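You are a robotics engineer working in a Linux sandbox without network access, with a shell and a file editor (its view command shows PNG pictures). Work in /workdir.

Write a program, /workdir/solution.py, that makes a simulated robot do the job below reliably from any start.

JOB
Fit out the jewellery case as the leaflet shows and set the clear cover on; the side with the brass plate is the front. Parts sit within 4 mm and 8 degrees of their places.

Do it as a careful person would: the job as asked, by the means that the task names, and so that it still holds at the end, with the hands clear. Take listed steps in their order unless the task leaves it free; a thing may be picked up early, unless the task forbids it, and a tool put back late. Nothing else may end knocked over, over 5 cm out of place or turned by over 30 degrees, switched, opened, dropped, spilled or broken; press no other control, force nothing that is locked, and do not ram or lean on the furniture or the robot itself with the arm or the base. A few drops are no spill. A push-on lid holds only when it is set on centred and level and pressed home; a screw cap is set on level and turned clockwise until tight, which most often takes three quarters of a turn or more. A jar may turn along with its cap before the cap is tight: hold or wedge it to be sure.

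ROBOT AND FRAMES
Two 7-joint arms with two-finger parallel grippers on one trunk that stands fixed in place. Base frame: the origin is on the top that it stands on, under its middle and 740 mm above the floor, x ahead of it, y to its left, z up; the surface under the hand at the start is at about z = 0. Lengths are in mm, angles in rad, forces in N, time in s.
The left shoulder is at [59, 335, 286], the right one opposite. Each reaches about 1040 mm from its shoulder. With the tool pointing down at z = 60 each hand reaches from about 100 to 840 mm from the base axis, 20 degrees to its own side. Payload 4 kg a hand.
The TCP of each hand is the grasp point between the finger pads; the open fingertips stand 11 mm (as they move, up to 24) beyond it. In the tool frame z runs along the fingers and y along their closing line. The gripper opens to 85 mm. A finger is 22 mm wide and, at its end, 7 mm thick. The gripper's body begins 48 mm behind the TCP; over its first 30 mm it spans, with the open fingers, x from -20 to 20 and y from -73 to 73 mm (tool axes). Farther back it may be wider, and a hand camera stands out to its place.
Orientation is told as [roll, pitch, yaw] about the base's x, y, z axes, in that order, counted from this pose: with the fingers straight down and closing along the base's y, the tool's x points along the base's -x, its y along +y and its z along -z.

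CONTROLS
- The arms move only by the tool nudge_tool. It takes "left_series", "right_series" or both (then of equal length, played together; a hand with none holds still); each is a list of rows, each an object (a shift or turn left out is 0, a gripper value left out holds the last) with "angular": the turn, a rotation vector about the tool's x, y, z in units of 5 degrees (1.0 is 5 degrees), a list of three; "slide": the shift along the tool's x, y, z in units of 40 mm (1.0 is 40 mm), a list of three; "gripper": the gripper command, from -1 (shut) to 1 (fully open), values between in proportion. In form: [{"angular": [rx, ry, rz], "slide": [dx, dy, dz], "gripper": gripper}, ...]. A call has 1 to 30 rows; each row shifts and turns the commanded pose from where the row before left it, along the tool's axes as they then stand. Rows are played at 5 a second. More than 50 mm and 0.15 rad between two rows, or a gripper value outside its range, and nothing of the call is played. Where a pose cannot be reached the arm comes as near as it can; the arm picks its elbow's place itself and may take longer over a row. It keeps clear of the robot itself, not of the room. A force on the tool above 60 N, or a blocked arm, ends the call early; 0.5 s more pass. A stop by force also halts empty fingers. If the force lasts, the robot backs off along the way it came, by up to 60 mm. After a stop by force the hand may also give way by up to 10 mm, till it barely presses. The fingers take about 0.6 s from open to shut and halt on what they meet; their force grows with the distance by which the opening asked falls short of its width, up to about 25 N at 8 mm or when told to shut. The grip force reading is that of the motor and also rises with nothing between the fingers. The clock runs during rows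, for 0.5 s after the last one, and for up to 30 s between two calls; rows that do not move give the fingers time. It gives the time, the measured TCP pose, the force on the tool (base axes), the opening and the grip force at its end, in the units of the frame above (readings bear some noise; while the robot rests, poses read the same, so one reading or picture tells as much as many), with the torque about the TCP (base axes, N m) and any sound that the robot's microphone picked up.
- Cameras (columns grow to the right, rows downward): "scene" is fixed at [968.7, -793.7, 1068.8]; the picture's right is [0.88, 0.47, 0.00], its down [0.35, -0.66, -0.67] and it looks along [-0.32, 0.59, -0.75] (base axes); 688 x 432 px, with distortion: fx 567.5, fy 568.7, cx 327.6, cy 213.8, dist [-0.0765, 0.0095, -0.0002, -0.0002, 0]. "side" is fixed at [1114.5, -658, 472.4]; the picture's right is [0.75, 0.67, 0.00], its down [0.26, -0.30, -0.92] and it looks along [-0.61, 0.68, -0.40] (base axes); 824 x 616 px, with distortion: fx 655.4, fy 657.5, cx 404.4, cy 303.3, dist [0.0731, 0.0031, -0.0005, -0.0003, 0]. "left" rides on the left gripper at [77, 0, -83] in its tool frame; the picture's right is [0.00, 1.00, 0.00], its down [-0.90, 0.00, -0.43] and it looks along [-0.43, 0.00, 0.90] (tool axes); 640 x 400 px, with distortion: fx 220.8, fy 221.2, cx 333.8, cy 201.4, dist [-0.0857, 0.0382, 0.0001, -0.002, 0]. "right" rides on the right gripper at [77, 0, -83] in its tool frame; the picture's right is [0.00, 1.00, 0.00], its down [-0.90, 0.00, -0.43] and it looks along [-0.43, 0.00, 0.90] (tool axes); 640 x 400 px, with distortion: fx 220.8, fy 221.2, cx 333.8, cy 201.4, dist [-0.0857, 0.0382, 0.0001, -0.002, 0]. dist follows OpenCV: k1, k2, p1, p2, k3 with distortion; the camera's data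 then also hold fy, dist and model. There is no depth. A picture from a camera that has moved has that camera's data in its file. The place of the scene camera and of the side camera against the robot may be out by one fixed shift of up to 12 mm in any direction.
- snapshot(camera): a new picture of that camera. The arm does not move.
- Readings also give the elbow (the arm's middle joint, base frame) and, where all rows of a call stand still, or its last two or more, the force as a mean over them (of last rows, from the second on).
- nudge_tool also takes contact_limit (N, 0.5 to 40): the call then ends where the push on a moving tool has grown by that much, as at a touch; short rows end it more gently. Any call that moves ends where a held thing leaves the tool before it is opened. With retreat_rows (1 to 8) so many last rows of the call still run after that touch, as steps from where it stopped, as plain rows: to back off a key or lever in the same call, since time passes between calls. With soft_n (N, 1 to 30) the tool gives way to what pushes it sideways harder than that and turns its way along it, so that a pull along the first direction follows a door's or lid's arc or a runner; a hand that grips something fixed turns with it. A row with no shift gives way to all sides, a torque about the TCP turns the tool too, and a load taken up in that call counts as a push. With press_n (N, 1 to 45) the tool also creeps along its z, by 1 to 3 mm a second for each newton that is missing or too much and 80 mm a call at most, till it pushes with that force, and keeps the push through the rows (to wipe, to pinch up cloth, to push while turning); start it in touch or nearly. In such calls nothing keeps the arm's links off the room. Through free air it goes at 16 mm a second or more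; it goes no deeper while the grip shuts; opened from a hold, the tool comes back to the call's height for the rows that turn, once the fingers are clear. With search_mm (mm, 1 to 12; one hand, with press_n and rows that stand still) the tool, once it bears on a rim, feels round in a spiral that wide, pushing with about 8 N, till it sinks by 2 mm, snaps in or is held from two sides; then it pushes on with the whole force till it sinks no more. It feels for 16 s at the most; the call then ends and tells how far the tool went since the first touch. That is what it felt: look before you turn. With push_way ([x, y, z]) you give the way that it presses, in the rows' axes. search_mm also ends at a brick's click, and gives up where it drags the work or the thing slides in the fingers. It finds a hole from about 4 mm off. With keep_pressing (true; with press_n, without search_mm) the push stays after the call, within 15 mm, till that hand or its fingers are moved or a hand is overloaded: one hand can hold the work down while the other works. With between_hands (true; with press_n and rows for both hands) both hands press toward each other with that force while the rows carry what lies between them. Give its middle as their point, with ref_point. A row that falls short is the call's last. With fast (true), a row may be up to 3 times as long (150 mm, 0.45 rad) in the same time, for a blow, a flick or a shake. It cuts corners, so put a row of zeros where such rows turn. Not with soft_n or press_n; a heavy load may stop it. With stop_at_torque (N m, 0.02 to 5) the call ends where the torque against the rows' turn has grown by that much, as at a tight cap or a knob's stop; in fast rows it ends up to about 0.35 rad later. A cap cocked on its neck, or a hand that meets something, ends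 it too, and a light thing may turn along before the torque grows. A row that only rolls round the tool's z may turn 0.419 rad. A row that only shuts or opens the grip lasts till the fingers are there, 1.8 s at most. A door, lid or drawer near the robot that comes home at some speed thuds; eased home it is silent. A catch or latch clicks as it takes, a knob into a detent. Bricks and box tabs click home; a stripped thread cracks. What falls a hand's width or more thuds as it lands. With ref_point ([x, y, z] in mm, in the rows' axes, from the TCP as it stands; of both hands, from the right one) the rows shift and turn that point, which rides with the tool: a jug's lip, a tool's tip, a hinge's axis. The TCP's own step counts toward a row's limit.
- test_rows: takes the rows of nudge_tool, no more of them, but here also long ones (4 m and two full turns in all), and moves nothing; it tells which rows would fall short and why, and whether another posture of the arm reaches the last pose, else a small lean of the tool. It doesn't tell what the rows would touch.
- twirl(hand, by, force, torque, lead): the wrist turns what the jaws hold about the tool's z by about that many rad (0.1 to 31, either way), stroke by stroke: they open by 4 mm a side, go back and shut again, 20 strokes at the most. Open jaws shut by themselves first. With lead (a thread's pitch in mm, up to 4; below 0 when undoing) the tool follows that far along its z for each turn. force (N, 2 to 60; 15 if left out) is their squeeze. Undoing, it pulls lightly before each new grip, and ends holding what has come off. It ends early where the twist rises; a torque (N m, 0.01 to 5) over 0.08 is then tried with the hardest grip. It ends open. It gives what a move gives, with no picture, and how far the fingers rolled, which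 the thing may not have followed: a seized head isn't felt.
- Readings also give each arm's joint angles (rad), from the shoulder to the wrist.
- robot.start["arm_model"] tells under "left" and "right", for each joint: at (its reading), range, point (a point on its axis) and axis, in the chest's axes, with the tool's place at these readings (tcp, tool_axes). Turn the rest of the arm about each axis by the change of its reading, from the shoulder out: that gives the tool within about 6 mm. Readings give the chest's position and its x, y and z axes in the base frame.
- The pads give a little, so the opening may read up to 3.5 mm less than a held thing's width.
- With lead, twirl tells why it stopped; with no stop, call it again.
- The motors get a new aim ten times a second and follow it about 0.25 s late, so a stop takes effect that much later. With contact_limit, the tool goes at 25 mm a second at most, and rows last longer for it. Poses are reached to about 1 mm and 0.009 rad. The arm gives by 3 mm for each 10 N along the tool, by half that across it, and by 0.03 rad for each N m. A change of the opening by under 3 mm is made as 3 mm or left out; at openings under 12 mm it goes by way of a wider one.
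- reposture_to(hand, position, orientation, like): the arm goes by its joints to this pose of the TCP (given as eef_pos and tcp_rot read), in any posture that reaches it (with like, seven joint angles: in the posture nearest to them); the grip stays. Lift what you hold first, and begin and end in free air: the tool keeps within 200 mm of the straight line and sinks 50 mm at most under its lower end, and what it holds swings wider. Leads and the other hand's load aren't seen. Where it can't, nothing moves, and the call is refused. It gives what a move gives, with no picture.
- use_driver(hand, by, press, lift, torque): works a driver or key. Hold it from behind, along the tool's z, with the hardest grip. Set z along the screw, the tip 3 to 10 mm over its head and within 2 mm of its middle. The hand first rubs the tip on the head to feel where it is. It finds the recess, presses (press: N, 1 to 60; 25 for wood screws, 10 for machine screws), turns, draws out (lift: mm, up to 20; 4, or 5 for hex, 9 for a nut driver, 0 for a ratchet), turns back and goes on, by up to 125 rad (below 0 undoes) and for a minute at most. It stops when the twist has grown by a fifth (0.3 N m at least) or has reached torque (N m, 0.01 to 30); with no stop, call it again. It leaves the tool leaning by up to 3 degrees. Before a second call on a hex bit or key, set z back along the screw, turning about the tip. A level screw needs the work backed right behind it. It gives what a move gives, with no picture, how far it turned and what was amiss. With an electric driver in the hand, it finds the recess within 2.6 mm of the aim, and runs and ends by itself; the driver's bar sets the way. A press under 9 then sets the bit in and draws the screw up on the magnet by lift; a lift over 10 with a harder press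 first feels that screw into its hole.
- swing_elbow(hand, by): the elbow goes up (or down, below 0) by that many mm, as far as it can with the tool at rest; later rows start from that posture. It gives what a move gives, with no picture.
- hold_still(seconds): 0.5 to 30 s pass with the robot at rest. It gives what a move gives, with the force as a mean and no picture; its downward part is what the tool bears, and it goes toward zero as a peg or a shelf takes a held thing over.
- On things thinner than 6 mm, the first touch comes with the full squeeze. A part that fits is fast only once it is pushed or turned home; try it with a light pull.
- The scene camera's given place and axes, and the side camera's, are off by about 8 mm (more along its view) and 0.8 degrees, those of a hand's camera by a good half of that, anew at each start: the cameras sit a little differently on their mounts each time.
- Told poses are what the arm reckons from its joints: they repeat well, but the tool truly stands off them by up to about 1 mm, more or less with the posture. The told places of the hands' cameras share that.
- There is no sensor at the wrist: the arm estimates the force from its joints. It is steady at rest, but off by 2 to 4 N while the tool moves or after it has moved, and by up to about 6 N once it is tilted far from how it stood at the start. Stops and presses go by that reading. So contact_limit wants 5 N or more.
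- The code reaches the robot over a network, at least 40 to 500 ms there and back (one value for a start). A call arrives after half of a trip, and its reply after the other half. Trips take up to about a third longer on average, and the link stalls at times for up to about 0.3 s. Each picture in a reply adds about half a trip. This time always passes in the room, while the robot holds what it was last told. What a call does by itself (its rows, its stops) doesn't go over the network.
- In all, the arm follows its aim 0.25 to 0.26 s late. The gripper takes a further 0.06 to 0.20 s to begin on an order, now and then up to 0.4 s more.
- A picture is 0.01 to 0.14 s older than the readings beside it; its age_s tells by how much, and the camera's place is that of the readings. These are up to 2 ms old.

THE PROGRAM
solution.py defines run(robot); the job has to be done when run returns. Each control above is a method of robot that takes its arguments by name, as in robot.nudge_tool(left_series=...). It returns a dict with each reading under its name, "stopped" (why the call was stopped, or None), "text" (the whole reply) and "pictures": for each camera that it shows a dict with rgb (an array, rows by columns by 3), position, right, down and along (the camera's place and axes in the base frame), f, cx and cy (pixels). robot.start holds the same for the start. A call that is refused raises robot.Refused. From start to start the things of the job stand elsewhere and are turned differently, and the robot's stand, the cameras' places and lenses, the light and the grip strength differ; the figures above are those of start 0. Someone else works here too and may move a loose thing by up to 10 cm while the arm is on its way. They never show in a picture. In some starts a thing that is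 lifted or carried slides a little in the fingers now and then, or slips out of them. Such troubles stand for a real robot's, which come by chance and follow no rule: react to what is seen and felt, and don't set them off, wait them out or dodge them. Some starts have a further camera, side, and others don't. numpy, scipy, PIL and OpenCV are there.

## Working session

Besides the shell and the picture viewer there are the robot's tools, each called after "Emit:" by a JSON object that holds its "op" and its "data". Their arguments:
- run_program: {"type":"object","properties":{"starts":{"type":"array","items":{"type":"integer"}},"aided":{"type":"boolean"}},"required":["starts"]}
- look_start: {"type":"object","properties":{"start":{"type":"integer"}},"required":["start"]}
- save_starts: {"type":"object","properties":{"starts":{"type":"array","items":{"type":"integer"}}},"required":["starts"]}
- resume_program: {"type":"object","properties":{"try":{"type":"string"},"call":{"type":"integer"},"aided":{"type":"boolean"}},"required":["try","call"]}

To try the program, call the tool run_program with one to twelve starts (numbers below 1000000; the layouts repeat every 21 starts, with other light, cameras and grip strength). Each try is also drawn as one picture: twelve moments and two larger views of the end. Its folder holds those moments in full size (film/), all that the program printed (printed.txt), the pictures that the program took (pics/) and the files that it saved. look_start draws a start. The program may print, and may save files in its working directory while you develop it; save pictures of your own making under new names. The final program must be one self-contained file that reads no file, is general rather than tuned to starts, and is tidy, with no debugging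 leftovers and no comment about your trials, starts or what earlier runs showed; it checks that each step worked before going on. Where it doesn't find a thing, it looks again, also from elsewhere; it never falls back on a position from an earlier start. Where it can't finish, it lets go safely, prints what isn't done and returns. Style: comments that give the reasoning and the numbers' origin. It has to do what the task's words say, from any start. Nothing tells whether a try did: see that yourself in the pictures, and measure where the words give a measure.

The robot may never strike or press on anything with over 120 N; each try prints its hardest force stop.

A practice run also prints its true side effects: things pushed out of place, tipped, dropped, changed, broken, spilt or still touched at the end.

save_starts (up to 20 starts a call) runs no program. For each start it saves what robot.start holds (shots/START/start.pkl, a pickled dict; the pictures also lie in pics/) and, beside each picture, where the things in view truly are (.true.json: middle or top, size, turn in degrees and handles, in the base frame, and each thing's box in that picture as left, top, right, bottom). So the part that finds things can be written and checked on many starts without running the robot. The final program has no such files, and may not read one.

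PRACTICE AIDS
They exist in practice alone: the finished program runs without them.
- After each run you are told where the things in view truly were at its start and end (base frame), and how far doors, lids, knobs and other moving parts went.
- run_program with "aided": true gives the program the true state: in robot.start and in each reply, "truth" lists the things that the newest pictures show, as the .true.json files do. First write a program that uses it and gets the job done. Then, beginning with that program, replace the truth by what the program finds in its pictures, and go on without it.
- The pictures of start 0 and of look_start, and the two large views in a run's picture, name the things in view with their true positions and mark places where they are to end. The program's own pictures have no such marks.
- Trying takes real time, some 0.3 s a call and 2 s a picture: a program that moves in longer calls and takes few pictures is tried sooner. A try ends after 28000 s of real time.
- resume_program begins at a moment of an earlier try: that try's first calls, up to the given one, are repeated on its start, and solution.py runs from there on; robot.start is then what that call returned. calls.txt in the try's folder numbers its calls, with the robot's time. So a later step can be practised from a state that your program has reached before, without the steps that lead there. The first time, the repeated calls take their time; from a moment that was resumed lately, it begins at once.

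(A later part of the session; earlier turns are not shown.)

```bash
cd /workdir; cat dev/p6_grips.py dev/p7_job.py; cat dev/devhooks.py dev/build.py dev/dv.py dev/mont.py
```

```text
# -------------------------------------------------------------------------------------- grips

class Grip:
    """A way to hold a shape: the tool's pose in the shape's frame, and the width between the pads."""

    def __init__(self, closing, approach, tips, width, cost=0.0, seats=False):
        self.T = pose(tips - tip_reach(width) * approach, np.stack([np.cross(closing, approach), closing, approach], 1))
        self.width, self.cost, self.seats = width, cost, seats  # seats: fit to put the part in the case


@functools.lru_cache(None)
def grips(shape):
    x, y, z = axes = np.eye(3)
    if shape in (LONG, SHORT):
        # By the top half, between two crossings, with one end about under the camera.
        ahead = 25.5 if shape is LONG else -20.0
        return [Grip(s * y, -z, (-s * ahead, 0, -1), 4, seats=True) for s in (-1, 1)]
    if shape in (CONE, COVER):
        tips, width = ((0, 0, 22), 19) if shape is CONE else ((0, 0, 62), 22)
        return [Grip(turn(z=yaw)[:3, 0], turn(z=yaw)[:3, :3] @ turn(x=tilt)[:3, :3] @ -z, tips, width, k % 2, True)
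                for k, yaw in enumerate(np.arange(8) * math.pi / 4) for tilt in np.arange(-20, 21, 10) * DEG]
    found = []
    for k, sign, angle, depth in itertools.product(range(3), (-1, 1), np.arange(36) * 10 * DEG, (11.5, 22)):
        approach = turn(*angle * axes[k])[:3, :3] @ axes[k - 1]
        surface = -shape.solids[0].span(np.zeros(3), -approach[None])[1] * approach
        # Seated, only the top 11 mm of a roll or pillow stand over the rim, so only they can be held.
        seats = k == 0 and depth < 12 and approach[2] < -0.93
        found.append(Grip(sign * axes[k], approach, surface + depth * approach, 2 * shape.high[k],
                          k + (depth < 12 and not seats), seats))
    return found


@functools.lru_cache(None)
def hand_points(gap):
    """Points over the gripper, its camera and the wrist, in the tool's frame."""
    solids = [*gripper(gap), box((38, 98), (-25, 25), (-125, -68)), box((-45, 45), (-45, 45), (-350, -170))]
    return np.vstack([np.linspace(a, b, 2 + int(norm(b - a) / 5)) for solid in solids for a, b, _, _ in solid.edges()])


def way_in(T):
    """The way that the open fingers come down round a part: as plumb as their planes allow."""
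    return unit(np.array([0, 0, -1]) + T[2, 1] * T[:3, 1])


def strain(arm, T):
    """How awkward a tool pose is for an arm; infinite where it is out of reach."""
    tilt, twist = math.acos(np.clip(-T[2, 2], -1, 1)), arm.twist(T)
    stretch = max(arm.stretch(T), arm.stretch(shift(z=50) @ T))
    inward = T[:2, 2] @ unit(arm.shoulder[:2] - T[:2, 3])
    if stretch > arm.REACH or twist > 115 * DEG or tilt > 66 * DEG or abs(T[2, 1]) > 0.35 or not -0.72 < inward < 0.45:
        return math.inf
    return tilt / (8 * DEG) + (twist / (90 * DEG)) ** 2 + 1.5 * ramp(stretch, 660, arm.REACH)


# ------------------------------------------------------------------------------------ the job

Move = collections.namedtuple("Move", "arm grip opening goal")  # goal: where the part goes, as a pose
HALF_TURN = turn(z=math.pi)                                     # every part looks the same after it


class Job:
    def __init__(self, robot):
        readings = dict(robot.start)
        self.left, self.right = self.arms = [Arm(robot, side, readings) for side in ("left", "right")]
        self.case = None
        self.back = 230.0  # the x of the leaflet's foot
        self.loose = []    # the parts that are still to go in
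        self.seated = []   # (shape, pose in the case's frame) of those that are in

    def things(self, *but):
        """All that is known to be on the bench."""
        inside = [Thing(shape, self.case.T @ T) for shape, T in self.seated]
        return [thing for thing in (self.case, *inside, *self.loose) if thing not in but]

    # ---- getting about

    def clear(self, T, gap, things, margin=2.5):
        """Whether the hand can come down to the pose T, at that opening, and touch nothing."""
        points = apply(T, hand_points(round(gap)))
        x, _, z = points.T
        # The leaflet rises at 62 degrees to 265 mm; the baskets beside it are 86 high and 150 deep.
        if (z < np.clip(1.9 * (self.back + 12 - x), BOARD + 1.5, 280)).any():
            return False
        if ((hand_points(round(gap))[:, 2] < -66) & (x < self.back + 150) & (z < 92)).any():
            return False
        points = np.vstack([points[z < 95 - up] - up * way_in(T) for up in (0, 10, 25, 45)])
        for thing in things:
            near = points[norm(points - thing.middle, axis=1) < thing.shape.radius + margin]
            if len(near) and thing.distance(near).min() < margin:
                return False
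        return True

    def travel(self, arm, goal, load=None):
        """Goes up, over and down to goal. load is the held part, with its pose in the tool's frame."""
        for other in self.arms:
            if other is not arm and norm(other.aim[:3, 3] - other.home[:3, 3]) > 5:
                other.go(other.at_height(other.aim, 320), other.home)
        points = hand_points(round(arm.gap))
        points = points[points[:, 2] > -130]
        if load:
            points = np.vstack([points, apply(load.T, load.shape.corners)])
        hang = max(-(points @ T[2, :3]).min() for T in (arm.aim, goal))
        start, end = arm.aim[:3, 3] * (1, 1, 0), goal[:3, 3] * (1, 1, 0)
        radius = norm(apply(load.T, load.shape.corners)[:, :2], axis=1).max() + 15 if load else 60
        way, top = unit(end - start), RIM
        for thing in self.things():
            outline = apply(thing.T, thing.shape.points)
            aside = outline * (1, 1, 0) - start
            aside -= np.outer(np.clip(aside @ way, 0, norm(end - start)), way)
            top = outline[norm(aside, axis=1) < radius, 2].max(initial=top)
        height = max(top + 12 + hang, arm.aim[2, 3], goal[2, 3])
        up = arm.at_height(arm.aim, height)
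        out = shift(x=max(0, self.back + radius + 15 - up[0, 3]) if load else 0) @ up  # to turn clear of the leaflet
        arm.go(up, out, arm.at_height(goal, height), goal)

    # ---- finding the case and the parts

    def survey(self):
        """Pictures of the whole bench, from higher than the leaflet."""
        views = []
        for arm in self.arms:
            arm.set_gap(85)
        for arm, inner, outer in ((self.right, -40, -310), (self.left, 180, 450)):
            arm.go(arm.at_height(arm.aim, 310))
            for x, y in ((430, inner), (590, inner), (590, outer), (430, outer)):
                arm.go(arm.within_reach(pointing_down((x, y, 310), math.pi)))
                views.append(arm.look())
            arm.go(arm.home)
        return views

    def circle_case(self, arm):
        """Pictures of the case from above, turned three ways, and from outside its long sides."""
        T = self.case.T
        out = arm.bearing(T[:3, 3])
        places = [(twist * DEG, T[:2, 3], z, 0) for twist, z in ((70, 130), (180, 170), (290, 130))]
        for normal in (T[:2, 1], -T[:2, 1]):
            if normal[0] > -0.5:  # the side toward the robot is too close to the leaflet
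                twist = np.clip((heading(normal) - out + math.pi) % (2 * math.pi), 70 * DEG, 290 * DEG)
                places.append((twist, T[:2, 3] + 190 * normal, 130, 77))  # the camera is 77 mm off the TCP
        views = []
        for twist, place, z, back in sorted(places, key=lambda entry: entry[0]):
            self.travel(arm, arm.within_reach(pointing_down((*place, z), out + twist) @ shift(x=-back)))
            views.append(arm.look())
        return views

    def brass(self, views, side):
        """How much yellower and lighter the plinth's side is over the plate's 60 mm than beside it.

        It comes to under 0.15 at the back and over 0.45 at the front; None if no view shows it.
        """
        x, z = np.meshgrid(np.arange(-60, 61, 3), (3.5, 5, 6.5))
        face = apply(self.case.T, np.stack([x, 0 * x + 82.5 * side, z], axis=-1))
        results = []
        for view in views:
            way, pixels = apply(inv(self.case.T), view.pose[:3, 3]) - (0, 82 * side, 5), view.project(face)
            if 8 * view.focal[0] * side * way[1] / (way @ way) > 2 and view.free(pixels).mean() > 0.9:
                logs = np.log(view.read(view.rgb, pixels) + 6)
                gold = 2 * logs[..., 1] - logs[..., 2]
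                results.append(np.median(gold[abs(x) < 26]) - np.median(gold[abs(x) > 34]))
        return np.median(results) if results else None

    def get_bearings(self):
        """Finds the case and its front, how the cameras sit on their mounts, and all the parts."""
        views = self.survey()
        self.back = leaflet_edge(views)
        x, y, yaw, _ = footprints(CASE, views, self.bench, 1)[0]
        self.case = Thing(CASE, shift(x, y) @ turn(z=yaw))
        close = []
        for arm in (self.right, self.left):
            close += self.circle_case(arm)
            own = [view for view in views + close if view.eye is arm.eye]
            self.case.T, support = fit(CASE, own, self.case.T, (0.003, 0.003, 0.5, 50, 50, 0.7),
                                       (20, 14, 10, 6, 4, 2.5, 2, 1.5, 1.5), eye=arm.eye)
            arm.eye.doubt = 1.5
            note("calibrated", arm.side, support, arm.eye.fix, self.case.T)  # dev
        gold = [self.brass(close, side) for side in (-1, 1)]
        note("gold", gold, "back", self.back)  # dev
        if np.argmax([0.3 if value is None else value for value in gold]):
            self.case.T = self.case.T @ HALF_TURN
        self.take_stock(views)

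    @property
    def bench(self):
        return self.back, 800, -560, 700

    def take_stock(self, views):
        """Searches the bench for all parts that aren't in the case yet."""
        self.loose = []
        for shape, count in collections.Counter(shape for shape, _ in STEPS[len(self.seated):]).items():
            self.loose += search(shape, views, self.bench, count, self.things())
        for thing in self.loose: note("found", thing.shape.name, thing.T)  # dev

    def inspect(self, arm, thing, T):
        """Measures a part from close by, the hand turned as in the pose T; follows it if it was moved."""
        arm.set_gap(85)
        top = apply(thing.T, thing.shape.corners)[:, 2].max()
        over = pointing_down((*T[:2, 3], top + 65), heading(T[:3, 1]) - math.pi / 2)
        views = []
        for back in (60, 0):
            self.travel(arm, arm.within_reach(over @ shift(x=-back)))
            views.append(arm.look())
        others = self.things(thing)
        T, merit = refit(thing.shape, views, thing.T, others, (12, 8, 6, 4, 2.5, 2, 1.5))
        note("inspect", thing.shape.name, T, merit, "was", thing.T)  # dev
        if merit < 0.75:
            T, merit = max((T, merit), fit_at(thing.shape, views, *apply(T, thing.shape.middle)[:2], heading(T[:, 0]), others),
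                           key=lambda result: result[1])
            note("  again", T, merit)  # dev
        show(views, [(thing.shape, T)], others)  # dev
        if merit < FOUND:
            raise Trouble(f"the {thing.shape.name} is not where it was")
        thing.T = T

    # ---- planning

    def openings(self, grip, T, things):
        """The wider of two openings with which the hand is clear at T, or None."""
        return next((grip.width + spare for spare in (18, 9) if self.clear(T, grip.width + spare, things)), None)

    def direct(self, thing, seat):
        """The easiest move that takes a part straight to its seat, or None."""
        options = []
        for arm, grip in itertools.product(self.arms, grips(thing.shape)):
            cost = grip.cost + strain(arm, thing.T @ grip.T) if grip.seats else math.inf
            for goal in (seat, seat @ HALF_TURN) if cost < math.inf else ():
                options.append((cost + strain(arm, self.case.T @ goal @ grip.T), arm, grip, goal))
        things = self.things(thing)
        for cost, arm, grip, goal in sorted(options, key=lambda option: option[0]):
            opening = cost < math.inf and self.openings(grip, thing.T @ grip.T, things)
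            if opening:
                return cost, Move(arm, grip, opening, goal)
        return math.inf, None

    # ---- handling

    def pick(self, thing, move):
        """Grips a part and lifts it; gives it with its pose in the tool's and in the camera's frame."""
        arm, grip, shape = move.arm, move.grip, thing.shape
        T = thing.T @ grip.T
        self.travel(arm, shift(*-45 * way_in(T)) @ T)
        arm.set_gap(move.opening)
        arm.go(T, step=5, contact_limit=12)
        gap = arm.set_gap(0)
        note("gripped", shape.name, gap, arm.read("grasp_force"), "aim", T, "tool", arm.tool, arm.read("ft_force"))  # dev
        if not max(0.7, grip.width - 5) < gap < grip.width + 3:
            raise Trouble(f"the fingers did not close on the {shape.name}")
        view = arm.look()
        T, support = fit(shape, [view], thing.T, (0.005, 0.003, 0.05, 1, 3, 0.1), (6, 4, 2.5, 2, 1.5),
                         view.tool[:3, :3], self.things(thing))
        note("  in hand", support, "moved", inv(thing.T) @ T, "vs ideal", inv(view.tool @ inv(grip.T)) @ T)  # dev
        show([view], [(shape, T)], self.things(thing))  # dev
        self.loose.remove(thing)
        return Thing(shape, inv(view.tool) @ T), inv(view.pose) @ T

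    def line_up(self, arm, load, seen, target):
        """Brings the held part to target, a pose in the case's frame, by what one picture shows of both."""
        shape = load.shape
        self.travel(arm, self.case.T @ target @ inv(load.T), load)
        for _ in range(5):
            view = arm.look()
            part = Thing(shape, view.pose @ seen)
            T, support = fit(CASE, [view], self.case.T, STANDING, (8, 5, 3, 2, 1.5), others=[part, *self.things(self.case)])
            note("  case", support, inv(self.case.T) @ T)  # dev
            self.case.T = T
            axes = view.tool[:3, :3]
            loose, s2 = fit(shape, [view], part.T, (0.02, 0.1, 0.05, 5, 2, 5), (6, 4, 2.5, 2, 1.5), axes)
            part.T, support = fit(shape, [view], part.T, (0.002, 0.002, 0.02, 2, 2, 0.05), (3, 2, 1.5), axes)
            note("  held", support, inv(view.pose @ seen) @ part.T, "loose", s2, inv(view.pose @ seen) @ loose)  # dev
            show([view], [(shape, part.T), (CASE, self.case.T)], [part, *self.things(self.case)])  # dev
            change = self.case.T @ target @ inv(part.T)
            points = apply(part.T, shape.corners)
            miss = abs(apply(change, points) - points)[:, :2].max()
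            note("  miss", miss, inv(self.case.T @ target) @ part.T, "tool-aim", inv(arm.aim) @ arm.tool)  # dev
            if miss < 0.45:
                break
            # Aims closer than 1 mm and 0.009 rad to the last are not followed, so go by a way round.
            goal = change @ arm.aim
            arm.go(shift(z=4) @ goal @ turn(z=0.03), goal)
        return part

    def insert(self, move, load, seen):
        arm, shape = move.arm, load.shape
        top = max([RIM] + [apply(T, other.corners)[:, 2].max() for other, T in self.seated if shape is COVER])
        rise = top + 7 - apply(move.goal, shape.corners)[:, 2].min()
        if shape is ROLL or shape is PILLOW or shape is CONE:
            rise += 12
        part = self.line_up(arm, load, seen, shift(z=rise) @ move.goal)
        down = part.T[2, 3] - (self.case.T @ move.goal)[2, 3]
        start = arm.tool[2, 3]
        stopped = arm.move(shift(z=-down - 0.0) @ arm.aim, step=2, contact_limit=8)
        short = down - (start - arm.tool[2, 3])
        note("  inserted", stopped, "short by", short, arm.read("ft_force"))  # dev
        show([arm.look()], [(shape, self.case.T @ move.goal), (CASE, self.case.T)], [])  # dev
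        arm.set_gap(move.grip.width + 12)
        arm.go(shift(z=70) @ arm.aim)
        arm.set_gap(85)
        view = arm.look()
        self.case.T, support = fit(CASE, [view], self.case.T, STANDING, (8, 5, 3, 2, 1.5), others=self.things(self.case))
        T, merit = refit(shape, [view], self.case.T @ move.goal, self.things())
        note("  after", merit, inv(self.case.T @ move.goal) @ T)  # dev
        show([view], [(shape, T), (CASE, self.case.T)], self.things(self.case))  # dev
        self.seated.append((shape, move.goal))

    def fit_part(self, shape, seat):
        plans = [(*self.direct(thing, seat), thing) for thing in self.loose if thing.shape is shape]
        _, move, thing = min(plans, key=lambda plan: plan[0])
        self.inspect(move.arm, thing, thing.T @ move.grip.T)
        _, move = self.direct(thing, seat)
        self.insert(move, *self.pick(thing, move))


def run(robot):
    job = Job(robot)
    job.get_bearings()
    for shape, seat in STEPS:
        note("====", shape.name, seat)  # dev
        job.fit_part(shape, seat)


# ---- dev hooks
import time, pickle, os, traceback
_log=[None];_n=[0];_t0=time.time();_calls=[0];_pics=[]
def _fmt(a):
    if isinstance(a,np.ndarray) and a.shape==(4,4): return '<%.1f %.1f %.1f|%.1f %.1f %.1f>'%(*a[:3,3],*Rotation.from_matrix(a[:3,:3]).as_euler('xyz',degrees=True))
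    if isinstance(a,np.ndarray): return str(a.round(1))
    if isinstance(a,(float,np.floating)): return '%.2f'%a
    if isinstance(a,(list,tuple)): return '['+' '.join(map(_fmt,a))+']'
    return str(a)
def note(*a):
    if _log[0] is None: _log[0]=open('log.txt','w')
    _log[0].write('%d %ds '%(_calls[0],time.time()-_t0)+' '.join(map(_fmt,a))+'\n');_log[0].flush()
def show(views,items,others=()):
    for v in views:
        z=2;im=cv2.resize((255*(v.rgb/255)**.8)[:,:,::-1].astype(np.uint8),None,fx=z,fy=z,interpolation=cv2.INTER_CUBIC)
        for sh,T in items:
            P,n,off,st=find_edges(v,sh,T,2,[o for o in others if o.shape is not sh or norm(o.T-T)>3]);q=v.project(apply(T,P))
            for a,o,s in zip(q,off,st): cv2.circle(im,tuple(((a+.5)*z).astype(int).tolist()),1,(0,255,0) if s>5 and abs(o)<1 else (0,0,255),-1)
        _n[0]+=1;cv2.imwrite('s%03d.jpg'%_n[0],im);note('    pic s%03d view %d'%(_n[0],getattr(v,'number',-1)))
_look=Arm.look
def _look2(self):
    v=_look(self);v.number=len(_pics)
    _pics.append(dict(rgb=v.rgb.astype(np.uint8),position=v.told[:3,3],right=v.told[:3,0],down=v.told[:3,1],along=v.told[:3,2],f=v.focal[0],fy=v.focal[1],cx=v.centre[0],cy=v.centre[1],dist=v.dist,tool=v.tool,gap=v.gap,hand=self.side,tag='',fix=self.eye.fix.copy(),truth=_truth[0]));return v
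Arm.look=_look2
_run=run;_truth=[None]
def run(robot):
    class Rec:
        start=robot.start;Refused=robot.Refused
        def __getattr__(s,name):
            def f(**k):
                _calls[0]+=1;r=getattr(robot,name)(**k)
                if 'truth' in r: _truth[0]=r['truth']
                return r
            return f
    try: _run(Rec())
    except Exception as e:
        note(traceback.format_exc());print('CRASH',repr(e))
    finally:
        note('end');pickle.dump(dict(pics=_pics,truth=robot.start.get('truth')),open('data.pkl','wb'))
import glob,sys
s=''.join(open(f).read() for f in sorted(glob.glob('/workdir/dev/p[0-9]_*.py')))
if 'final' in sys.argv: s=''.join(l for l in s.splitlines(True) if not l.rstrip().endswith('# dev'))
else: s+=open('/workdir/dev/devhooks.py').read()
compile(s,'solution.py','exec');open('/workdir/solution.py','w').write(s);print(len(s.splitlines()),'lines')
# dev helpers: load collected data as Views, draw overlays
import pickle,glob,os,sys,time
exec(''.join(open(f).read() for f in sorted(glob.glob('/workdir/dev/p[0-9]_*.py'))))
from mont import mont
np.set_printoptions(suppress=True,linewidth=200,precision=2)
RUNS=sorted(os.path.dirname(f).split('/')[-1] for f in glob.glob('/workdir/runs/009*/data.pkl'))
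def tpose(t,dz=0): return shift(*t['centre'])@shift(z=dz)@turn(z=t['yaw']*DEG)
def loadrun(r,cal=True):
    d=pickle.load(open(f'/workdir/runs/{r}/data.pkl','rb'));eyes={'left':Eye(),'right':Eye()};V=[]
    for p in d['pics']:
        v=View(p,eyes[p['hand']],p['tool'],p['gap']);v.tag=p['tag'];v.hand=p['hand'];V.append(v)
    for p in d['pics']:
        if cal and 'fix' in p and abs(p['fix']-np.eye(4)).max()>0: eyes[p['hand']].fix=p['fix'];eyes[p['hand']].doubt=1.5
    f=f'/workdir/runs/{r}/cal.pkl'
    if cal and os.path.exists(f):
        c=pickle.load(open(f,'rb'))
        for h in eyes: eyes[h].fix=c[h];eyes[h].doubt=1.5
    return V,eyes,d['truth']
def draw(v,items,z=2,crop=None,gam=.8,mask=False,reach=2):
    im=(255*(v.rgb/255)**gam)[:,:,::-1].astype(np.uint8)
    if mask:
        g=np.stack(np.meshgrid(np.arange(640.),np.arange(400.)),-1);im[~v.free(g),1]+=50
    x0=y0=0
    if crop:
        sh,T=items[0];q=v.project(apply(T,(sh.low+sh.high)/2));x0=int(np.clip(q[0]-crop[0]/2,0,640-crop[0]));y0=int(np.clip(q[1]-crop[1]/2,0,400-crop[1]));im=im[y0:y0+crop[1],x0:x0+crop[0]]
    im=cv2.resize(im,None,fx=z,fy=z,interpolation=cv2.INTER_CUBIC)
    for sh,T in items:
        P,n,off,st=find_edges(v,sh,T,reach);q=v.project(apply(T,P))
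        for a,o,s in zip(q,off,st):
            a=((a-[x0,y0]+.5)*z).astype(int);cv2.circle(im,tuple(a.tolist()),1 if z>2 else 0,(0,255,0) if s>5 and abs(o)<1 else (0,0,255),-1)
    return im

def note(*a): pass
def show(*a): pass
def P(x,y,z,a,b,c): return pose((x,y,z),Rotation.from_euler('xyz',(a,b,c),degrees=True).as_matrix())
def F(a): return '<%.1f %.1f %.1f|%.1f %.1f %.1f>'%(*a[:3,3],*Rotation.from_matrix(a[:3,:3]).as_euler('xyz',degrees=True))
import sys,cv2,numpy as np
def mont(ims,cols,out,w=None,labels=None):
    h0=max(i.shape[0] for i in ims); w0=max(i.shape[1] for i in ims)
    if w: h0=int(h0*w/w0); 
    rows=(len(ims)+cols-1)//cols
    W=w or w0
    M=np.zeros((rows*h0,cols*W,3),np.uint8)
    for k,i in enumerate(ims):
        if i.ndim==2: i=cv2.cvtColor(i,cv2.COLOR_GRAY2BGR)
        if w: 
            s=min(W/i.shape[1],h0/i.shape[0]); i=cv2.resize(i,None,fx=s,fy=s,interpolation=cv2.INTER_AREA if s<1 else cv2.INTER_CUBIC)[:h0,:W]
        i=i.copy()
        if labels: cv2.putText(i,str(labels[k]),(4,16),0,0.55,(0,255,255),2)
        M[k//cols*h0:k//cols*h0+i.shape[0],k%cols*W:k%cols*W+i.shape[1]]=i
    cv2.imwrite(out,M)
if __name__=='__main__':
    out,cols,w=sys.argv[1],int(sys.argv[2]),int(sys.argv[3])
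    mont([cv2.imread(f) for f in sys.argv[4:]],cols,out,w or None,[f.split('/')[-3][-10:]+'/'+f.split('/')[-1][:-4] for f in sys.argv[4:]])
```

```bash
cd /workdir; sed -i "s|\[f.split('/')\[-3\]\[-10:\]+'/'+f.split('/')\[-1\]\[:-4\] for f in sys.argv\[4:\]\]|[f.split('/')[-1][:-4] for f in sys.argv[4:]]|" dev/mont.py; ls runs; ls runs/011_start2; cut -c1-230 runs/011_start2/log.txt | sed -n 60,260p
```

```text
002_start1
004_start0
005_start21
006_start21
007_start3
007_start4
008_start42
008_start47
008_start49
008_start54
008_start57
008_start58
009_start1
009_start10
009_start12
009_start13
009_start15
009_start18
009_start19
009_start3
009_start6
009_start7
010_start2
011_start2
calls.txt
data.pkl
film
film.png
log.txt
pics
printed.txt
s001.jpg
s002.jpg
s003.jpg
s004.jpg
s005.jpg
s006.jpg
s007.jpg
s008.jpg
s009.jpg
s010.jpg
s011.jpg
s012.jpg
s013.jpg
s014.jpg
s015.jpg
s016.jpg
s017.jpg
s018.jpg
s019.jpg
s020.jpg
s021.jpg
s022.jpg
s023.jpg
s024.jpg
s025.jpg
s026.jpg
s027.jpg
s028.jpg
s029.jpg
s030.jpg
s031.jpg
s032.jpg
s033.jpg
s034.jpg
s035.jpg
s036.jpg
s037.jpg
s038.jpg
s039.jpg
s040.jpg
s041.jpg
s042.jpg
s043.jpg
s044.jpg
s045.jpg
s046.jpg
s047.jpg
s048.jpg
s049.jpg
s050.jpg
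s051.jpg
s052.jpg
s053.jpg
s054.jpg
s055.jpg
s056.jpg
s057.jpg
s058.jpg
s059.jpg
s060.jpg
s061.jpg
s062.jpg
s063.jpg
s064.jpg
s065.jpg
s066.jpg
s067.jpg
s068.jpg
s069.jpg
s070.jpg
s071.jpg
s072.jpg
s073.jpg
s074.jpg
s075.jpg
s076.jpg
s077.jpg
s078.jpg
solution.py
87 269s inspect short divider <492.2 212.0 20.0|0.1 0.0 178.7> 0.99 was <492.2 213.5 20.0|0.1 0.0 178.9>
87 269s     pic s016 view 33
87 269s     pic s017 view 34
91 277s gripped short divider 3.90 20.2 aim <472.2 212.5 43.5|179.9 -0.0 -1.3> tool <472.3 212.1 43.3|179.9 0.2 -1.0> [ 1.8  1.  -1.6]
92 278s   in hand 0.94 moved <0.7 0.6 0.0|-0.0 0.0 -0.0> vs ideal <0.7 0.3 0.3|0.0 0.2 -0.3>
92 278s     pic s018 view 35
94 285s   case 0.86 <-0.0 0.0 0.3|-0.0 -0.0 0.0>
94 285s   held 0.99 <0.4 0.2 0.0|-0.0 0.0 0.2> loose 0.98 <0.5 0.1 3.4|-0.0 1.5 0.2>
94 285s     pic s019 view 36
94 285s   miss 1.19 <-1.2 -0.4 -0.6|0.1 -0.1 0.3> tool-aim <0.7 -0.8 0.5|-0.2 -0.1 -0.2>
96 288s   case 0.90 <-0.2 -0.4 -0.1|0.0 0.0 -0.0>
96 288s   held 0.99 <0.3 0.3 0.0|-0.0 0.0 0.3> loose 0.98 <0.4 0.2 2.3|-0.0 1.8 0.3>
96 288s     pic s020 view 37
96 288s   miss 0.31 <0.1 0.2 0.4|0.1 -0.1 0.1> tool-aim <0.4 -0.8 0.1|-0.2 -0.1 -0.1>
97 294s   inserted None short by 2.65 [2.  0.7 2.6]
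98 296s     pic s021 view 38
102 302s   after 0.99 <0.3 -0.2 0.1|0.0 -0.0 0.2>
102 302s     pic s022 view 39
102 302s ==== short divider <51.0 0.0 24.3|0.0 0.0 90.0>
106 310s inspect short divider <491.7 161.5 20.7|-0.2 0.0 178.7> 0.99 was <492.4 162.3 20.6|-0.1 0.0 178.6>
106 310s     pic s023 view 40
106 310s     pic s024 view 41
110 317s gripped short divider 3.90 20.6 aim <471.7 161.9 44.2|-179.8 -0.0 -1.3> tool <472.0 162.1 44.6|-179.8 -0.1 -1.1> [ 3.2 -0.9  1.4]
111 319s   in hand 0.99 moved <1.2 0.4 -0.0|-0.0 0.0 -0.1> vs ideal <1.5 0.7 -0.5|0.0 -0.1 -0.3>
111 319s     pic s025 view 42
113 325s   case 0.86 <0.3 0.1 0.1|-0.0 -0.0 0.0>
113 325s   held 1.00 <-0.2 0.1 0.0|0.0 0.0 0.2> loose 0.99 <-0.2 0.1 2.1|-0.0 1.7 0.2>
113 325s     pic s026 view 43
113 325s   miss 1.21 <-1.1 -0.6 -0.1|0.4 -0.2 0.4> tool-aim <0.2 -0.5 0.4|-0.3 -0.2 -0.3>
115 328s   case 0.88 <-0.0 0.0 -0.3|-0.0 -0.0 -0.0>
115 328s   held 1.00 <-0.1 0.2 0.0|0.0 0.0 0.2> loose 1.00 <-0.5 0.2 -0.7|0.1 6.5 0.3>
115 328s     pic s027 view 44
115 328s   miss 0.68 <-0.0 -0.4 0.2|-0.2 0.0 -0.2> tool-aim <0.1 -0.8 0.0|-0.1 -0.1 -0.1>
117 331s   case 0.83 <0.3 0.1 0.1|-0.0 -0.0 0.0>
117 331s   held 0.97 <-0.1 0.2 0.0|0.0 0.0 0.2> loose 0.96 <-2.0 0.1 2.0|-0.0 1.8 0.2>
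117 331s     pic s028 view 45
117 331s   miss 0.57 <0.4 0.4 -0.1|-0.2 0.0 -0.1> tool-aim <0.0 -0.4 0.1|0.1 -0.1 0.0>
119 334s   case 0.87 <-0.5 -0.6 0.1|-0.0 -0.0 -0.0>
119 334s   held 1.00 <-0.1 0.2 0.0|0.0 0.0 0.2> loose 1.00 <-0.5 0.3 -0.6|0.5 6.6 0.2>
119 334s     pic s029 view 46
119 334s   miss 0.75 <-0.7 -0.3 -0.3|0.0 -0.0 0.1> tool-aim <0.4 -0.6 0.3|0.0 -0.1 -0.0>
121 337s   case 0.88 <0.1 0.3 0.1|0.0 0.0 0.0>
121 337s   held 1.00 <-0.2 0.2 0.0|0.0 0.0 0.2> loose 1.00 <-0.2 0.1 1.6|-0.0 1.9 0.2>
121 337s     pic s030 view 47
121 337s   miss 0.59 <-0.2 -0.5 -0.1|0.0 -0.0 0.1> tool-aim <0.7 -1.0 0.3|-0.0 -0.2 -0.2>
123 343s STOP clock: 196.0
left_eef_pos: [478.7, 25.5, 68.4]
left_tcp_rot: [0.002, 0.0, 1.586]
left_ft_force: [1.4, -1.2, -0.1]
left_moment: [0.13, 0.31, 0.24]
left_finger_gap: 3.9
left_grasp_force: 19.9
left_joint angles: [0.443, 0.784, -0.305, 1.557, 0.286, 0.846, 0.7]
left_elbow: [329.2, 208.1, 585.1]
right_eef_pos: [400.4, -538.8, 320.9]
right_tcp_rot: [0.005, 0.0, 3.14]
right_ft_force: [-0.5, 1.0, -1.0]
ri
123 343s   inserted stopped in row 11 (left hand): the force on the tool changed by as much as was asked; the commanded pose now lies on the row's line, as far along as the tool got short by 19.74 [ 1.4 -1.2 -0.1]
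124 344s     pic s031 view 48
128 351s   after 0.96 <-3.7 0.1 0.1|0.0 0.0 0.0>
128 352s     pic s032 view 49
128 352s ==== ring roll <-25.5 -49.5 30.7|0.0 0.0 0.0>
133 364s inspect ring roll <560.5 -253.0 24.9|1.7 2.4 91.1> 0.71 was <561.1 -253.2 25.0|0.7 0.8 90.7>
133 365s   again <560.4 -253.0 24.8|1.5 2.4 91.0> 0.72
133 365s     pic s033 view 50
133 365s     pic s034 view 51
137 372s gripped ring roll 45.60 23.4 aim <561.2 -251.8 53.8|177.6 1.5 1.0> tool <561.0 -253.4 52.9|177.5 1.6 1.1> [-1.1  1.6  0.9]
138 373s   in hand 0.94 moved <0.2 0.6 0.0|-0.0 0.0 -1.1> vs ideal <1.8 0.4 1.0|-0.1 -0.2 -1.2>
138 373s     pic s035 view 52
140 380s   case 0.77 <-0.8 -1.5 -0.7|0.0 0.0 -0.1>
140 380s   held 0.71 <-0.1 -0.4 -0.0|0.0 -0.0 0.5> loose 0.92 <-0.0 -0.6 1.4|-2.3 -0.1 0.7>
140 380s     pic s036 view 53
140 380s   miss 1.69 <-0.9 1.5 -2.4|0.1 0.0 0.3> tool-aim <-0.9 -0.1 2.5|0.1 -0.2 0.2>
142 385s   case 0.81 <-0.2 0.4 0.7|0.1 -0.0 0.0>
142 385s   held 0.68 <-0.1 -0.4 -0.0|0.0 -0.0 0.5> loose 0.86 <-0.0 -0.8 1.6|-2.1 -0.3 0.7>
142 385s     pic s037 view 54
142 385s   miss 0.47 <0.1 -0.4 -1.1|-0.0 0.2 0.2> tool-aim <-0.7 0.1 3.4|-0.0 -0.3 0.0>
144 388s   case 0.78 <0.3 -0.2 -0.0|0.1 0.0 0.2>
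144 388s   held 0.63 <-0.1 -0.5 -0.0|0.0 -0.0 0.6> loose 0.88 <0.0 -0.9 1.7|-1.9 -0.3 0.7>
144 388s     pic s038 view 55
144 388s   miss 0.50 <0.4 0.4 0.6|0.1 -0.4 -0.0> tool-aim <-0.8 -0.0 2.9|0.2 -0.4 0.0>
146 392s   case 0.81 <-0.3 0.5 0.1|-0.0 -0.0 -0.2>
146 392s   held 0.63 <-0.1 -0.4 -0.0|0.0 -0.0 0.5> loose 0.83 <-0.0 -0.9 1.7|-2.0 -0.4 0.7>
146 392s     pic s039 view 56
146 392s   miss 0.53 <0.4 0.0 -0.3|-0.2 0.4 0.1> tool-aim <-1.0 -0.5 3.3|-0.1 -0.2 -0.1>
148 395s   case 0.79 <0.0 -0.1 0.0|0.0 0.0 0.0>
148 395s   held 0.68 <-0.1 -0.4 -0.0|0.0 -0.0 0.4> loose 0.91 <0.0 -0.8 1.6|-2.1 -0.3 0.6>
148 395s     pic s040 view 57
148 395s   miss 0.41 <-0.3 -0.4 0.4|0.0 -0.2 -0.1> tool-aim <-0.8 -0.0 2.7|0.0 -0.3 -0.1>
149 404s   inserted None short by 1.20 [-1.1  0.7  3. ]
150 406s     pic s041 view 58
154 412s   after 0.89 <1.0 0.4 1.3|-0.5 -2.3 -0.8>
154 412s     pic s042 view 59
154 412s ==== ring roll <-25.5 -18.3 30.7|0.0 0.0 0.0>
158 420s inspect ring roll <541.0 -169.5 24.7|0.9 1.7 60.8> 0.90 was <542.0 -169.0 24.6|-0.4 0.4 61.3>
158 420s     pic s043 view 60
158 420s     pic s044 view 61
162 427s gripped ring roll 45.20 23.4 aim <541.8 -169.0 53.8|178.3 0.9 -29.3> tool <541.6 -169.7 50.5|178.1 0.7 -29.4> [0.2 0.3 0.3]
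163 429s   in hand 0.92 moved <0.7 0.5 0.0|-0.0 -0.0 0.4> vs ideal <1.5 0.8 3.3|0.2 -0.2 0.5>
163 429s     pic s045 view 62
165 435s   case 0.85 <-0.2 -0.2 0.1|0.0 -0.0 0.0>
165 435s   held 0.78 <0.1 -0.4 0.0|-0.0 -0.0 -0.4> loose 0.92 <0.2 -0.5 1.4|-2.3 -0.1 -0.6>
165 435s     pic s046 view 63
165 435s   miss 1.87 <-1.7 -0.2 -5.0|0.2 0.0 -0.7> tool-aim <-1.0 0.5 4.7|0.0 -0.3 0.3>
167 438s   case 0.84 <0.1 0.3 -0.3|-0.0 -0.0 0.0>
167 438s   held 0.82 <0.2 -0.4 -0.0|0.0 0.0 -0.4> loose 0.87 <0.2 -0.2 1.3|-3.7 -0.1 -0.5>
167 438s     pic s047 view 64
167 438s   miss 0.39 <0.4 0.1 0.6|0.2 0.1 0.0> tool-aim <-0.8 0.1 4.1|-0.1 -0.5 0.2>
168 444s   inserted None short by 0.55 [-0.8  0.8  3.5]
169 445s     pic s048 view 65
173 451s   after 0.89 <0.8 -0.9 -0.5|-0.1 -0.9 0.7>
173 451s     pic s049 view 66
173 451s ==== ring roll <76.5 -49.5 30.7|0.0 0.0 0.0>
177 458s inspect ring roll <515.1 -389.8 23.9|3.3 0.5 16.0> 0.81 was <516.2 -389.6 26.5|-4.2 -0.1 17.2>
177 458s     pic s050 view 67
177 458s     pic s051 view 68
181 465s gripped ring roll 45.20 23.9 aim <515.8 -391.3 52.9|179.5 3.3 -74.1> tool <515.4 -392.0 50.9|179.6 3.1 -74.2> [-0.3  1.3  0.7]
182 466s   in hand 0.70 moved <0.5 0.4 0.0|-0.0 0.0 0.1> vs ideal <1.0 1.2 1.9|0.2 0.1 0.2>
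182 466s     pic s052 view 69
184 473s   case 0.58 <0.4 0.8 -0.9|0.1 -0.0 -0.0>
184 473s   held 0.85 <0.5 -0.1 0.0|-0.0 -0.0 0.1> loose 0.94 <0.5 -0.8 1.6|-0.3 0.0 0.0>
184 473s     pic s053 view 70
184 473s   miss 2.69 <-2.5 -2.6 -3.9|0.1 0.4 -0.2> tool-aim <0.3 1.1 4.2|-0.3 -0.3 0.2>
186 476s   case 0.65 <0.8 0.4 -0.9|0.0 -0.1 0.1>
186 476s   held 0.84 <0.5 -0.2 0.0|-0.0 -0.0 0.1> loose 0.91 <0.5 -0.9 2.9|-2.7 0.1 0.2>
186 476s     pic s054 view 71
186 476s   miss 0.52 <-0.5 -0.4 0.1|-0.1 0.0 -0.0> tool-aim <0.2 0.8 5.3|-0.3 -0.3 0.3>
188 479s   case 0.67 <-0.1 0.3 -0.9|0.0 -0.1 -0.1>
188 479s   held 0.85 <0.5 -0.1 0.0|-0.0 -0.0 0.2> loose 0.92 <0.5 -1.0 3.0|-2.8 0.1 0.3>
188 479s     pic s055 view 72
188 479s   miss 0.21 <-0.1 -0.1 1.1|-0.1 0.1 0.2> tool-aim <-0.0 1.1 5.0|-0.3 -0.2 0.2>
189 483s STOP clock: 288.2
left_eef_pos: [398.6, 540.7, 320.3]
left_tcp_rot: [0.0, -0.002, -3.14]
left_ft_force: [3.3, -0.1, -1.0]
left_moment: [0.07, 0.48, 0.13]
left_finger_gap: 85.0
left_grasp_force: 0.1
left_joint angles: [-0.414, 0.218, 0.185, 1.569, -0.04, 1.36, 0.602]
left_elbow: [142.0, 371.9, 696.0]
right_eef_pos: [452.9, 55.0, 81.8]
right_tcp_rot: [-0.002, 0.004, -1.564]
right_ft_force: [1.6, 1.3, 0.3
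189 483s   inserted stopped in row 14 (right hand): the force on the tool changed by as much as was asked; the commanded pose now lies on the row's line, as far along as the tool got short by 26.54 [1.6 1.3 0.3]
190 484s     pic s056 view 73
194 491s   after 0.98 <-0.8 4.4 4.6|-1.5 2.9 3.3>
194 491s     pic s057 view 74
194 491s ==== ring roll <76.5 -18.3 30.7|0.0 0.0 0.0>
198 499s inspect ring roll <608.0 -347.0 21.3|6.4 9.2 21.4> 0.89 was <608.1 -347.3 24.1|4.5 12.2 19.6>
198 499s     pic s058 view 75
198 499s     pic s059 view 76
202 506s gripped ring roll 45.20 24.0 aim <613.4 -348.4 49.8|170.7 6.3 -69.6> tool <614.4 -348.5 50.5|170.1 6.1 -69.4> [-0.6  1.6  1.1]
203 507s   in hand 0.64 moved <1.6 2.2 -0.0|0.0 0.0 -1.0> vs ideal <1.2 2.7 -0.9|0.3 -0.6 -1.1>
203 507s     pic s060 view 77
205 515s   case 0.69 <0.3 0.2 -0.8|0.0 -0.1 0.0>
205 515s   held 0.73 <0.0 -0.1 -0.0|-0.0 0.0 -0.5> loose 0.91 <-0.4 -1.8 4.5|-2.4 0.4 -0.8>
205 515s     pic s061 view 78
205 515s   miss 1.28 <-1.1 -0.9 0.2|0.0 -0.3 -0.3> tool-aim <-0.9 -0.4 0.6|0.5 -0.3 -0.3>
207 518s   case 0.66 <-0.5 0.1 0.1|-0.1 -0.0 0.0>
207 518s   held 0.83 <0.1 -0.1 -0.0|-0.0 0.0 -0.4> loose 0.89 <0.2 0.2 0.2|-2.0 0.3 -0.9>
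207 518s     pic s062 view 79
207 518s   miss 0.78 <0.7 -0.3 0.7|0.0 -0.1 0.2> tool-aim <-0.4 -0.9 -0.2|0.7 -0.1 -0.3>
209 521s   case 0.69 <0.4 0.2 -0.4|-0.0 -0.1 0.0>
209 521s   held 0.79 <-0.1 -0.1 0.0|-0.0 0.0 -0.4> loose 0.91 <-0.3 -1.6 4.6|-3.6 0.3 -1.0>
209 521s     pic s063 view 80
209 521s   miss 0.69 <-0.6 -0.2 -0.1|0.2 0.2 0.1> tool-aim <-0.3 -0.5 -0.1|0.5 -0.3 -0.5>
211 524s   case 0.67 <-0.1 -0.2 -0.1|-0.1 -0.0 -0.0>
211 524s   held 0.80 <0.0 -0.1 0.0|-0.0 0.0 -0.5> loose 0.87 <-0.3 -1.4 4.1|-3.4 0.3 -1.0>
211 524s     pic s064 view 81
211 524s   miss 0.31 <0.0 0.1 -0.2|0.1 -0.2 -0.5> tool-aim <-0.5 -0.1 0.2|0.8 -0.3 -0.1>
212 528s STOP clock: 319.3
left_eef_pos: [398.6, 540.7, 320.4]
left_tcp_rot: [0.0, -0.002, -3.14]
left_ft_force: [3.4, -0.3, -1.1]
left_moment: [0.09, 0.46, 0.11]
left_finger_gap: 85.0
left_grasp_force: 0.0
left_joint angles: [-0.414, 0.218, 0.185, 1.569, -0.04, 1.36, 0.602]
left_elbow: [142.0, 371.9, 696.0]
right_eef_pos: [453.1, 25.9, 90.5]
right_tcp_rot: [-0.002, 0.0, -1.536]
right_ft_force: [-0.1, 1.0, -0.8
212 528s   inserted stopped in row 10 (right hand): the force on the tool changed by as much as was asked; the commanded pose now lies on the row's line, as far along as the tool got short by 32.52 [-0.1  1.  -0.8]
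213 530s     pic s065 view 82
217 535s   after 0.00 <-0.2 -0.7 16.4|-0.8 -1.5 -5.6>
217 535s     pic s066 view 83
217 535s ==== ring cone <-76.5 -33.5 12.3|0.0 0.0 0.0>
221 543s inspect ring cone <495.8 -283.7 8.6|5.7 -10.5 -1.7> 0.74 was <496.0 -283.4 7.8|0.3 0.3 0.1>
221 543s   again <495.5 -283.6 6.3|3.3 0.5 -0.4> 0.86
221 543s     pic s067 view 84
221 543s     pic s068 view 85
225 549s gripped ring cone 20.70 23.8 aim <495.9 -286.3 52.7|-176.7 0.5 -0.4> tool <496.4 -285.5 52.1|-176.9 0.4 -0.2> [-0.3  0.8  0.5]
226 550s   in hand 0.70 moved <-3.2 0.8 0.0|-0.0 -0.0 -0.9> vs ideal <-3.7 0.3 0.6|0.2 0.0 -1.1>
226 550s     pic s069 view 86
228 555s   case 0.77 <0.2 -0.5 1.6|0.0 0.1 0.0>
228 555s   held 0.49 <0.0 0.0 0.0|-0.0 0.0 -0.6> loose 0.82 <2.7 -0.2 0.7|0.0 2.4 0.4>
228 555s     pic s070 view 87
228 555s   miss 0.89 <-0.6 0.4 -2.0|0.1 -0.1 -0.4> tool-aim <-0.8 -1.0 0.1|0.1 0.2 -0.1>
230 558s   case 0.79 <-0.6 -1.0 1.1|0.0 0.1 -0.1>
230 558s   held 0.68 <-0.8 -0.3 0.0|0.0 0.0 0.8> loose 0.86 <3.2 -0.2 -0.3|-0.5 -4.7 1.1>
```

```bash
cd /workdir; cut -c1-230 runs/011_start2/log.txt | sed -n 261,330p; cat runs/011_start2/calls.txt | cut -c1-110 | sed -n 125,200p; python3 dev/mont.py v/a.png 2 960 runs/011_start2/s030.jpg runs/011_start2/s031.jpg runs/011_start2/s032.jpg runs/011_start2/s022.jpg
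```

```text
230 558s     pic s071 view 88
230 558s   miss 2.30 <-1.1 -1.7 -1.3|-0.1 0.5 1.5> tool-aim <-0.2 -0.4 0.8|-0.1 -0.3 -0.2>
232 561s   case 0.70 <-0.0 0.2 -0.1|0.0 -0.0 -0.0>
232 561s   held 0.52 <-0.1 -0.1 0.0|-0.0 -0.0 -0.8> loose 0.76 <3.0 -0.3 1.8|0.0 3.4 0.4>
232 561s     pic s072 view 89
232 561s   miss 1.87 <1.1 1.0 -0.2|0.2 -0.2 -1.6> tool-aim <-0.2 -1.0 0.6|0.1 -0.0 -0.2>
234 564s   case 0.77 <0.4 0.4 -0.2|0.0 -0.0 0.1>
234 564s   held 0.72 <-0.8 -0.2 0.0|0.0 0.0 0.9> loose 0.80 <2.8 -0.0 1.3|0.4 3.0 0.2>
234 564s     pic s073 view 90
234 564s   miss 1.03 <-0.2 0.2 0.6|-0.0 -0.2 1.4> tool-aim <0.1 -1.2 -0.2|0.1 0.2 0.0>
236 567s   case 0.65 <-0.4 0.1 0.3|0.0 0.0 0.3>
236 567s   held 0.68 <1.2 -0.1 0.0|0.0 -0.0 0.6> loose 0.79 <2.8 -0.1 0.9|0.2 2.4 0.4>
236 567s     pic s074 view 91
236 567s   miss 1.82 <1.6 -0.3 -0.8|0.1 0.1 -0.4> tool-aim <-0.4 -0.9 1.0|0.2 0.2 -0.3>
238 574s STOP clock: 348.0
left_eef_pos: [398.6, 540.7, 320.4]
left_tcp_rot: [0.0, -0.002, -3.14]
left_ft_force: [3.1, -0.4, -1.1]
left_moment: [0.12, 0.44, 0.12]
left_finger_gap: 85.0
left_grasp_force: 0.1
left_joint angles: [-0.414, 0.218, 0.185, 1.569, -0.04, 1.36, 0.602]
left_elbow: [142.0, 371.9, 696.0]
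right_eef_pos: [609.3, 44.1, 83.2]
right_tcp_rot: [0.005, -0.007, -3.118]
right_ft_force: [-0.5, -0.1, -
238 574s   inserted stopped in row 14 (right hand): the force on the tool changed by as much as was asked; the commanded pose now lies on the row's line, as far along as the tool got short by 24.34 [-0.5 -0.1 -0.9]
239 575s     pic s075 view 92
243 581s   after 0.00 <-0.1 1.7 -0.7|1.2 -1.0 -0.7>
243 581s     pic s076 view 93
243 581s ==== watch pillow <-76.5 33.5 30.7|0.0 0.0 0.0>
248 593s inspect watch pillow <531.8 317.9 24.9|2.6 -1.3 37.9> 0.89 was <532.2 319.2 22.3|0.4 -0.0 38.0>
248 593s     pic s077 view 94
248 593s     pic s078 view 95
252 600s gripped watch pillow 37.40 23.2 aim <532.1 316.4 53.9|-178.7 2.6 -52.1> tool <530.4 317.5 55.6|-178.7 2.5 -51.9> [1.9 1.  1.2]
252 600s Traceback (most recent call last):
  File "solution.py", line 1030, in run
    try: _run(Rec())
         ~~~~^^^^^^^
  File "solution.py", line 993, in run
    job.fit_part(shape, seat)
    ~~~~~~~~~~~~^^^^^^^^^^^^^
  File "solution.py", line 985, in fit_part
    self.insert(move, *self.pick(thing, move))
                       ~~~~~~~~~^^^^^^^^^^^^^
  File "solution.py", line 922, in pick
    raise Trouble(f"the fingers did not close on the {shape.name}")
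<run_path>.Trouble: the fingers did not close on the watch pillow

252 600s end
125 197.5 s nudge_tool
126 198.6 s nudge_tool
127 200.4 s nudge_tool
128 200.5 s snapshot
129 204.8 s nudge_tool
130 208.0 s nudge_tool
131 208.1 s snapshot
132 209.9 s nudge_tool
133 210.0 s snapshot
134 211.6 s nudge_tool
135 213.0 s nudge_tool
136 215.4 s nudge_tool
137 216.9 s nudge_tool
138 217.0 s snapshot
139 220.5 s nudge_tool
140 220.6 s snapshot
141 222.5 s nudge_tool
142 222.6 s snapshot
143 223.7 s nudge_tool
144 223.8 s snapshot
145 225.1 s nudge_tool
146 225.1 s snapshot
147 226.3 s nudge_tool
148 226.4 s snapshot
149 231.8 s nudge_tool
150 231.9 s snapshot
151 233.4 s nudge_tool
152 234.4 s nudge_tool
153 235.8 s nudge_tool
154 235.8 s snapshot
155 239.8 s nudge_tool
156 239.9 s snapshot
157 240.9 s nudge_tool
158 241.0 s snapshot
159 242.3 s nudge_tool
160 243.9 s nudge_tool
161 246.3 s nudge_tool
162 247.9 s nudge_tool
163 248.0 s snapshot
164 252.3 s nudge_tool
165 252.4 s snapshot
166 253.5 s nudge_tool
167 253.6 s snapshot
168 258.9 s nudge_tool
169 259.0 s snapshot
170 260.5 s nudge_tool
171 261.5 s nudge_tool
172 263.1 s nudge_tool
173 263.1 s snapshot
174 268.8 s nudge_tool
175 268.9 s snapshot
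176 270.1 s nudge_tool
177 270.1 s snapshot
178 271.3 s nudge_tool
179 272.6 s nudge_tool
180 275.0 s nudge_tool
181 276.6 s nudge_tool
182 276.7 s snapshot
183 282.2 s nudge_tool
184 282.3 s snapshot
185 283.4 s nudge_tool
186 283.5 s snapshot
187 284.7 s nudge_tool
188 284.8 s snapshot
189 288.2 s nudge_tool
190 288.3 s snapshot
191 289.9 s nudge_tool
192 291.6 s nudge_tool
193 293.9 s nudge_tool
194 294.0 s snapshot
195 299.1 s nudge_tool
196 299.2 s snapshot
197 300.2 s nudge_tool
198 300.3 s snapshot
199 301.7 s nudge_tool
200 303.2 s nudge_tool
```

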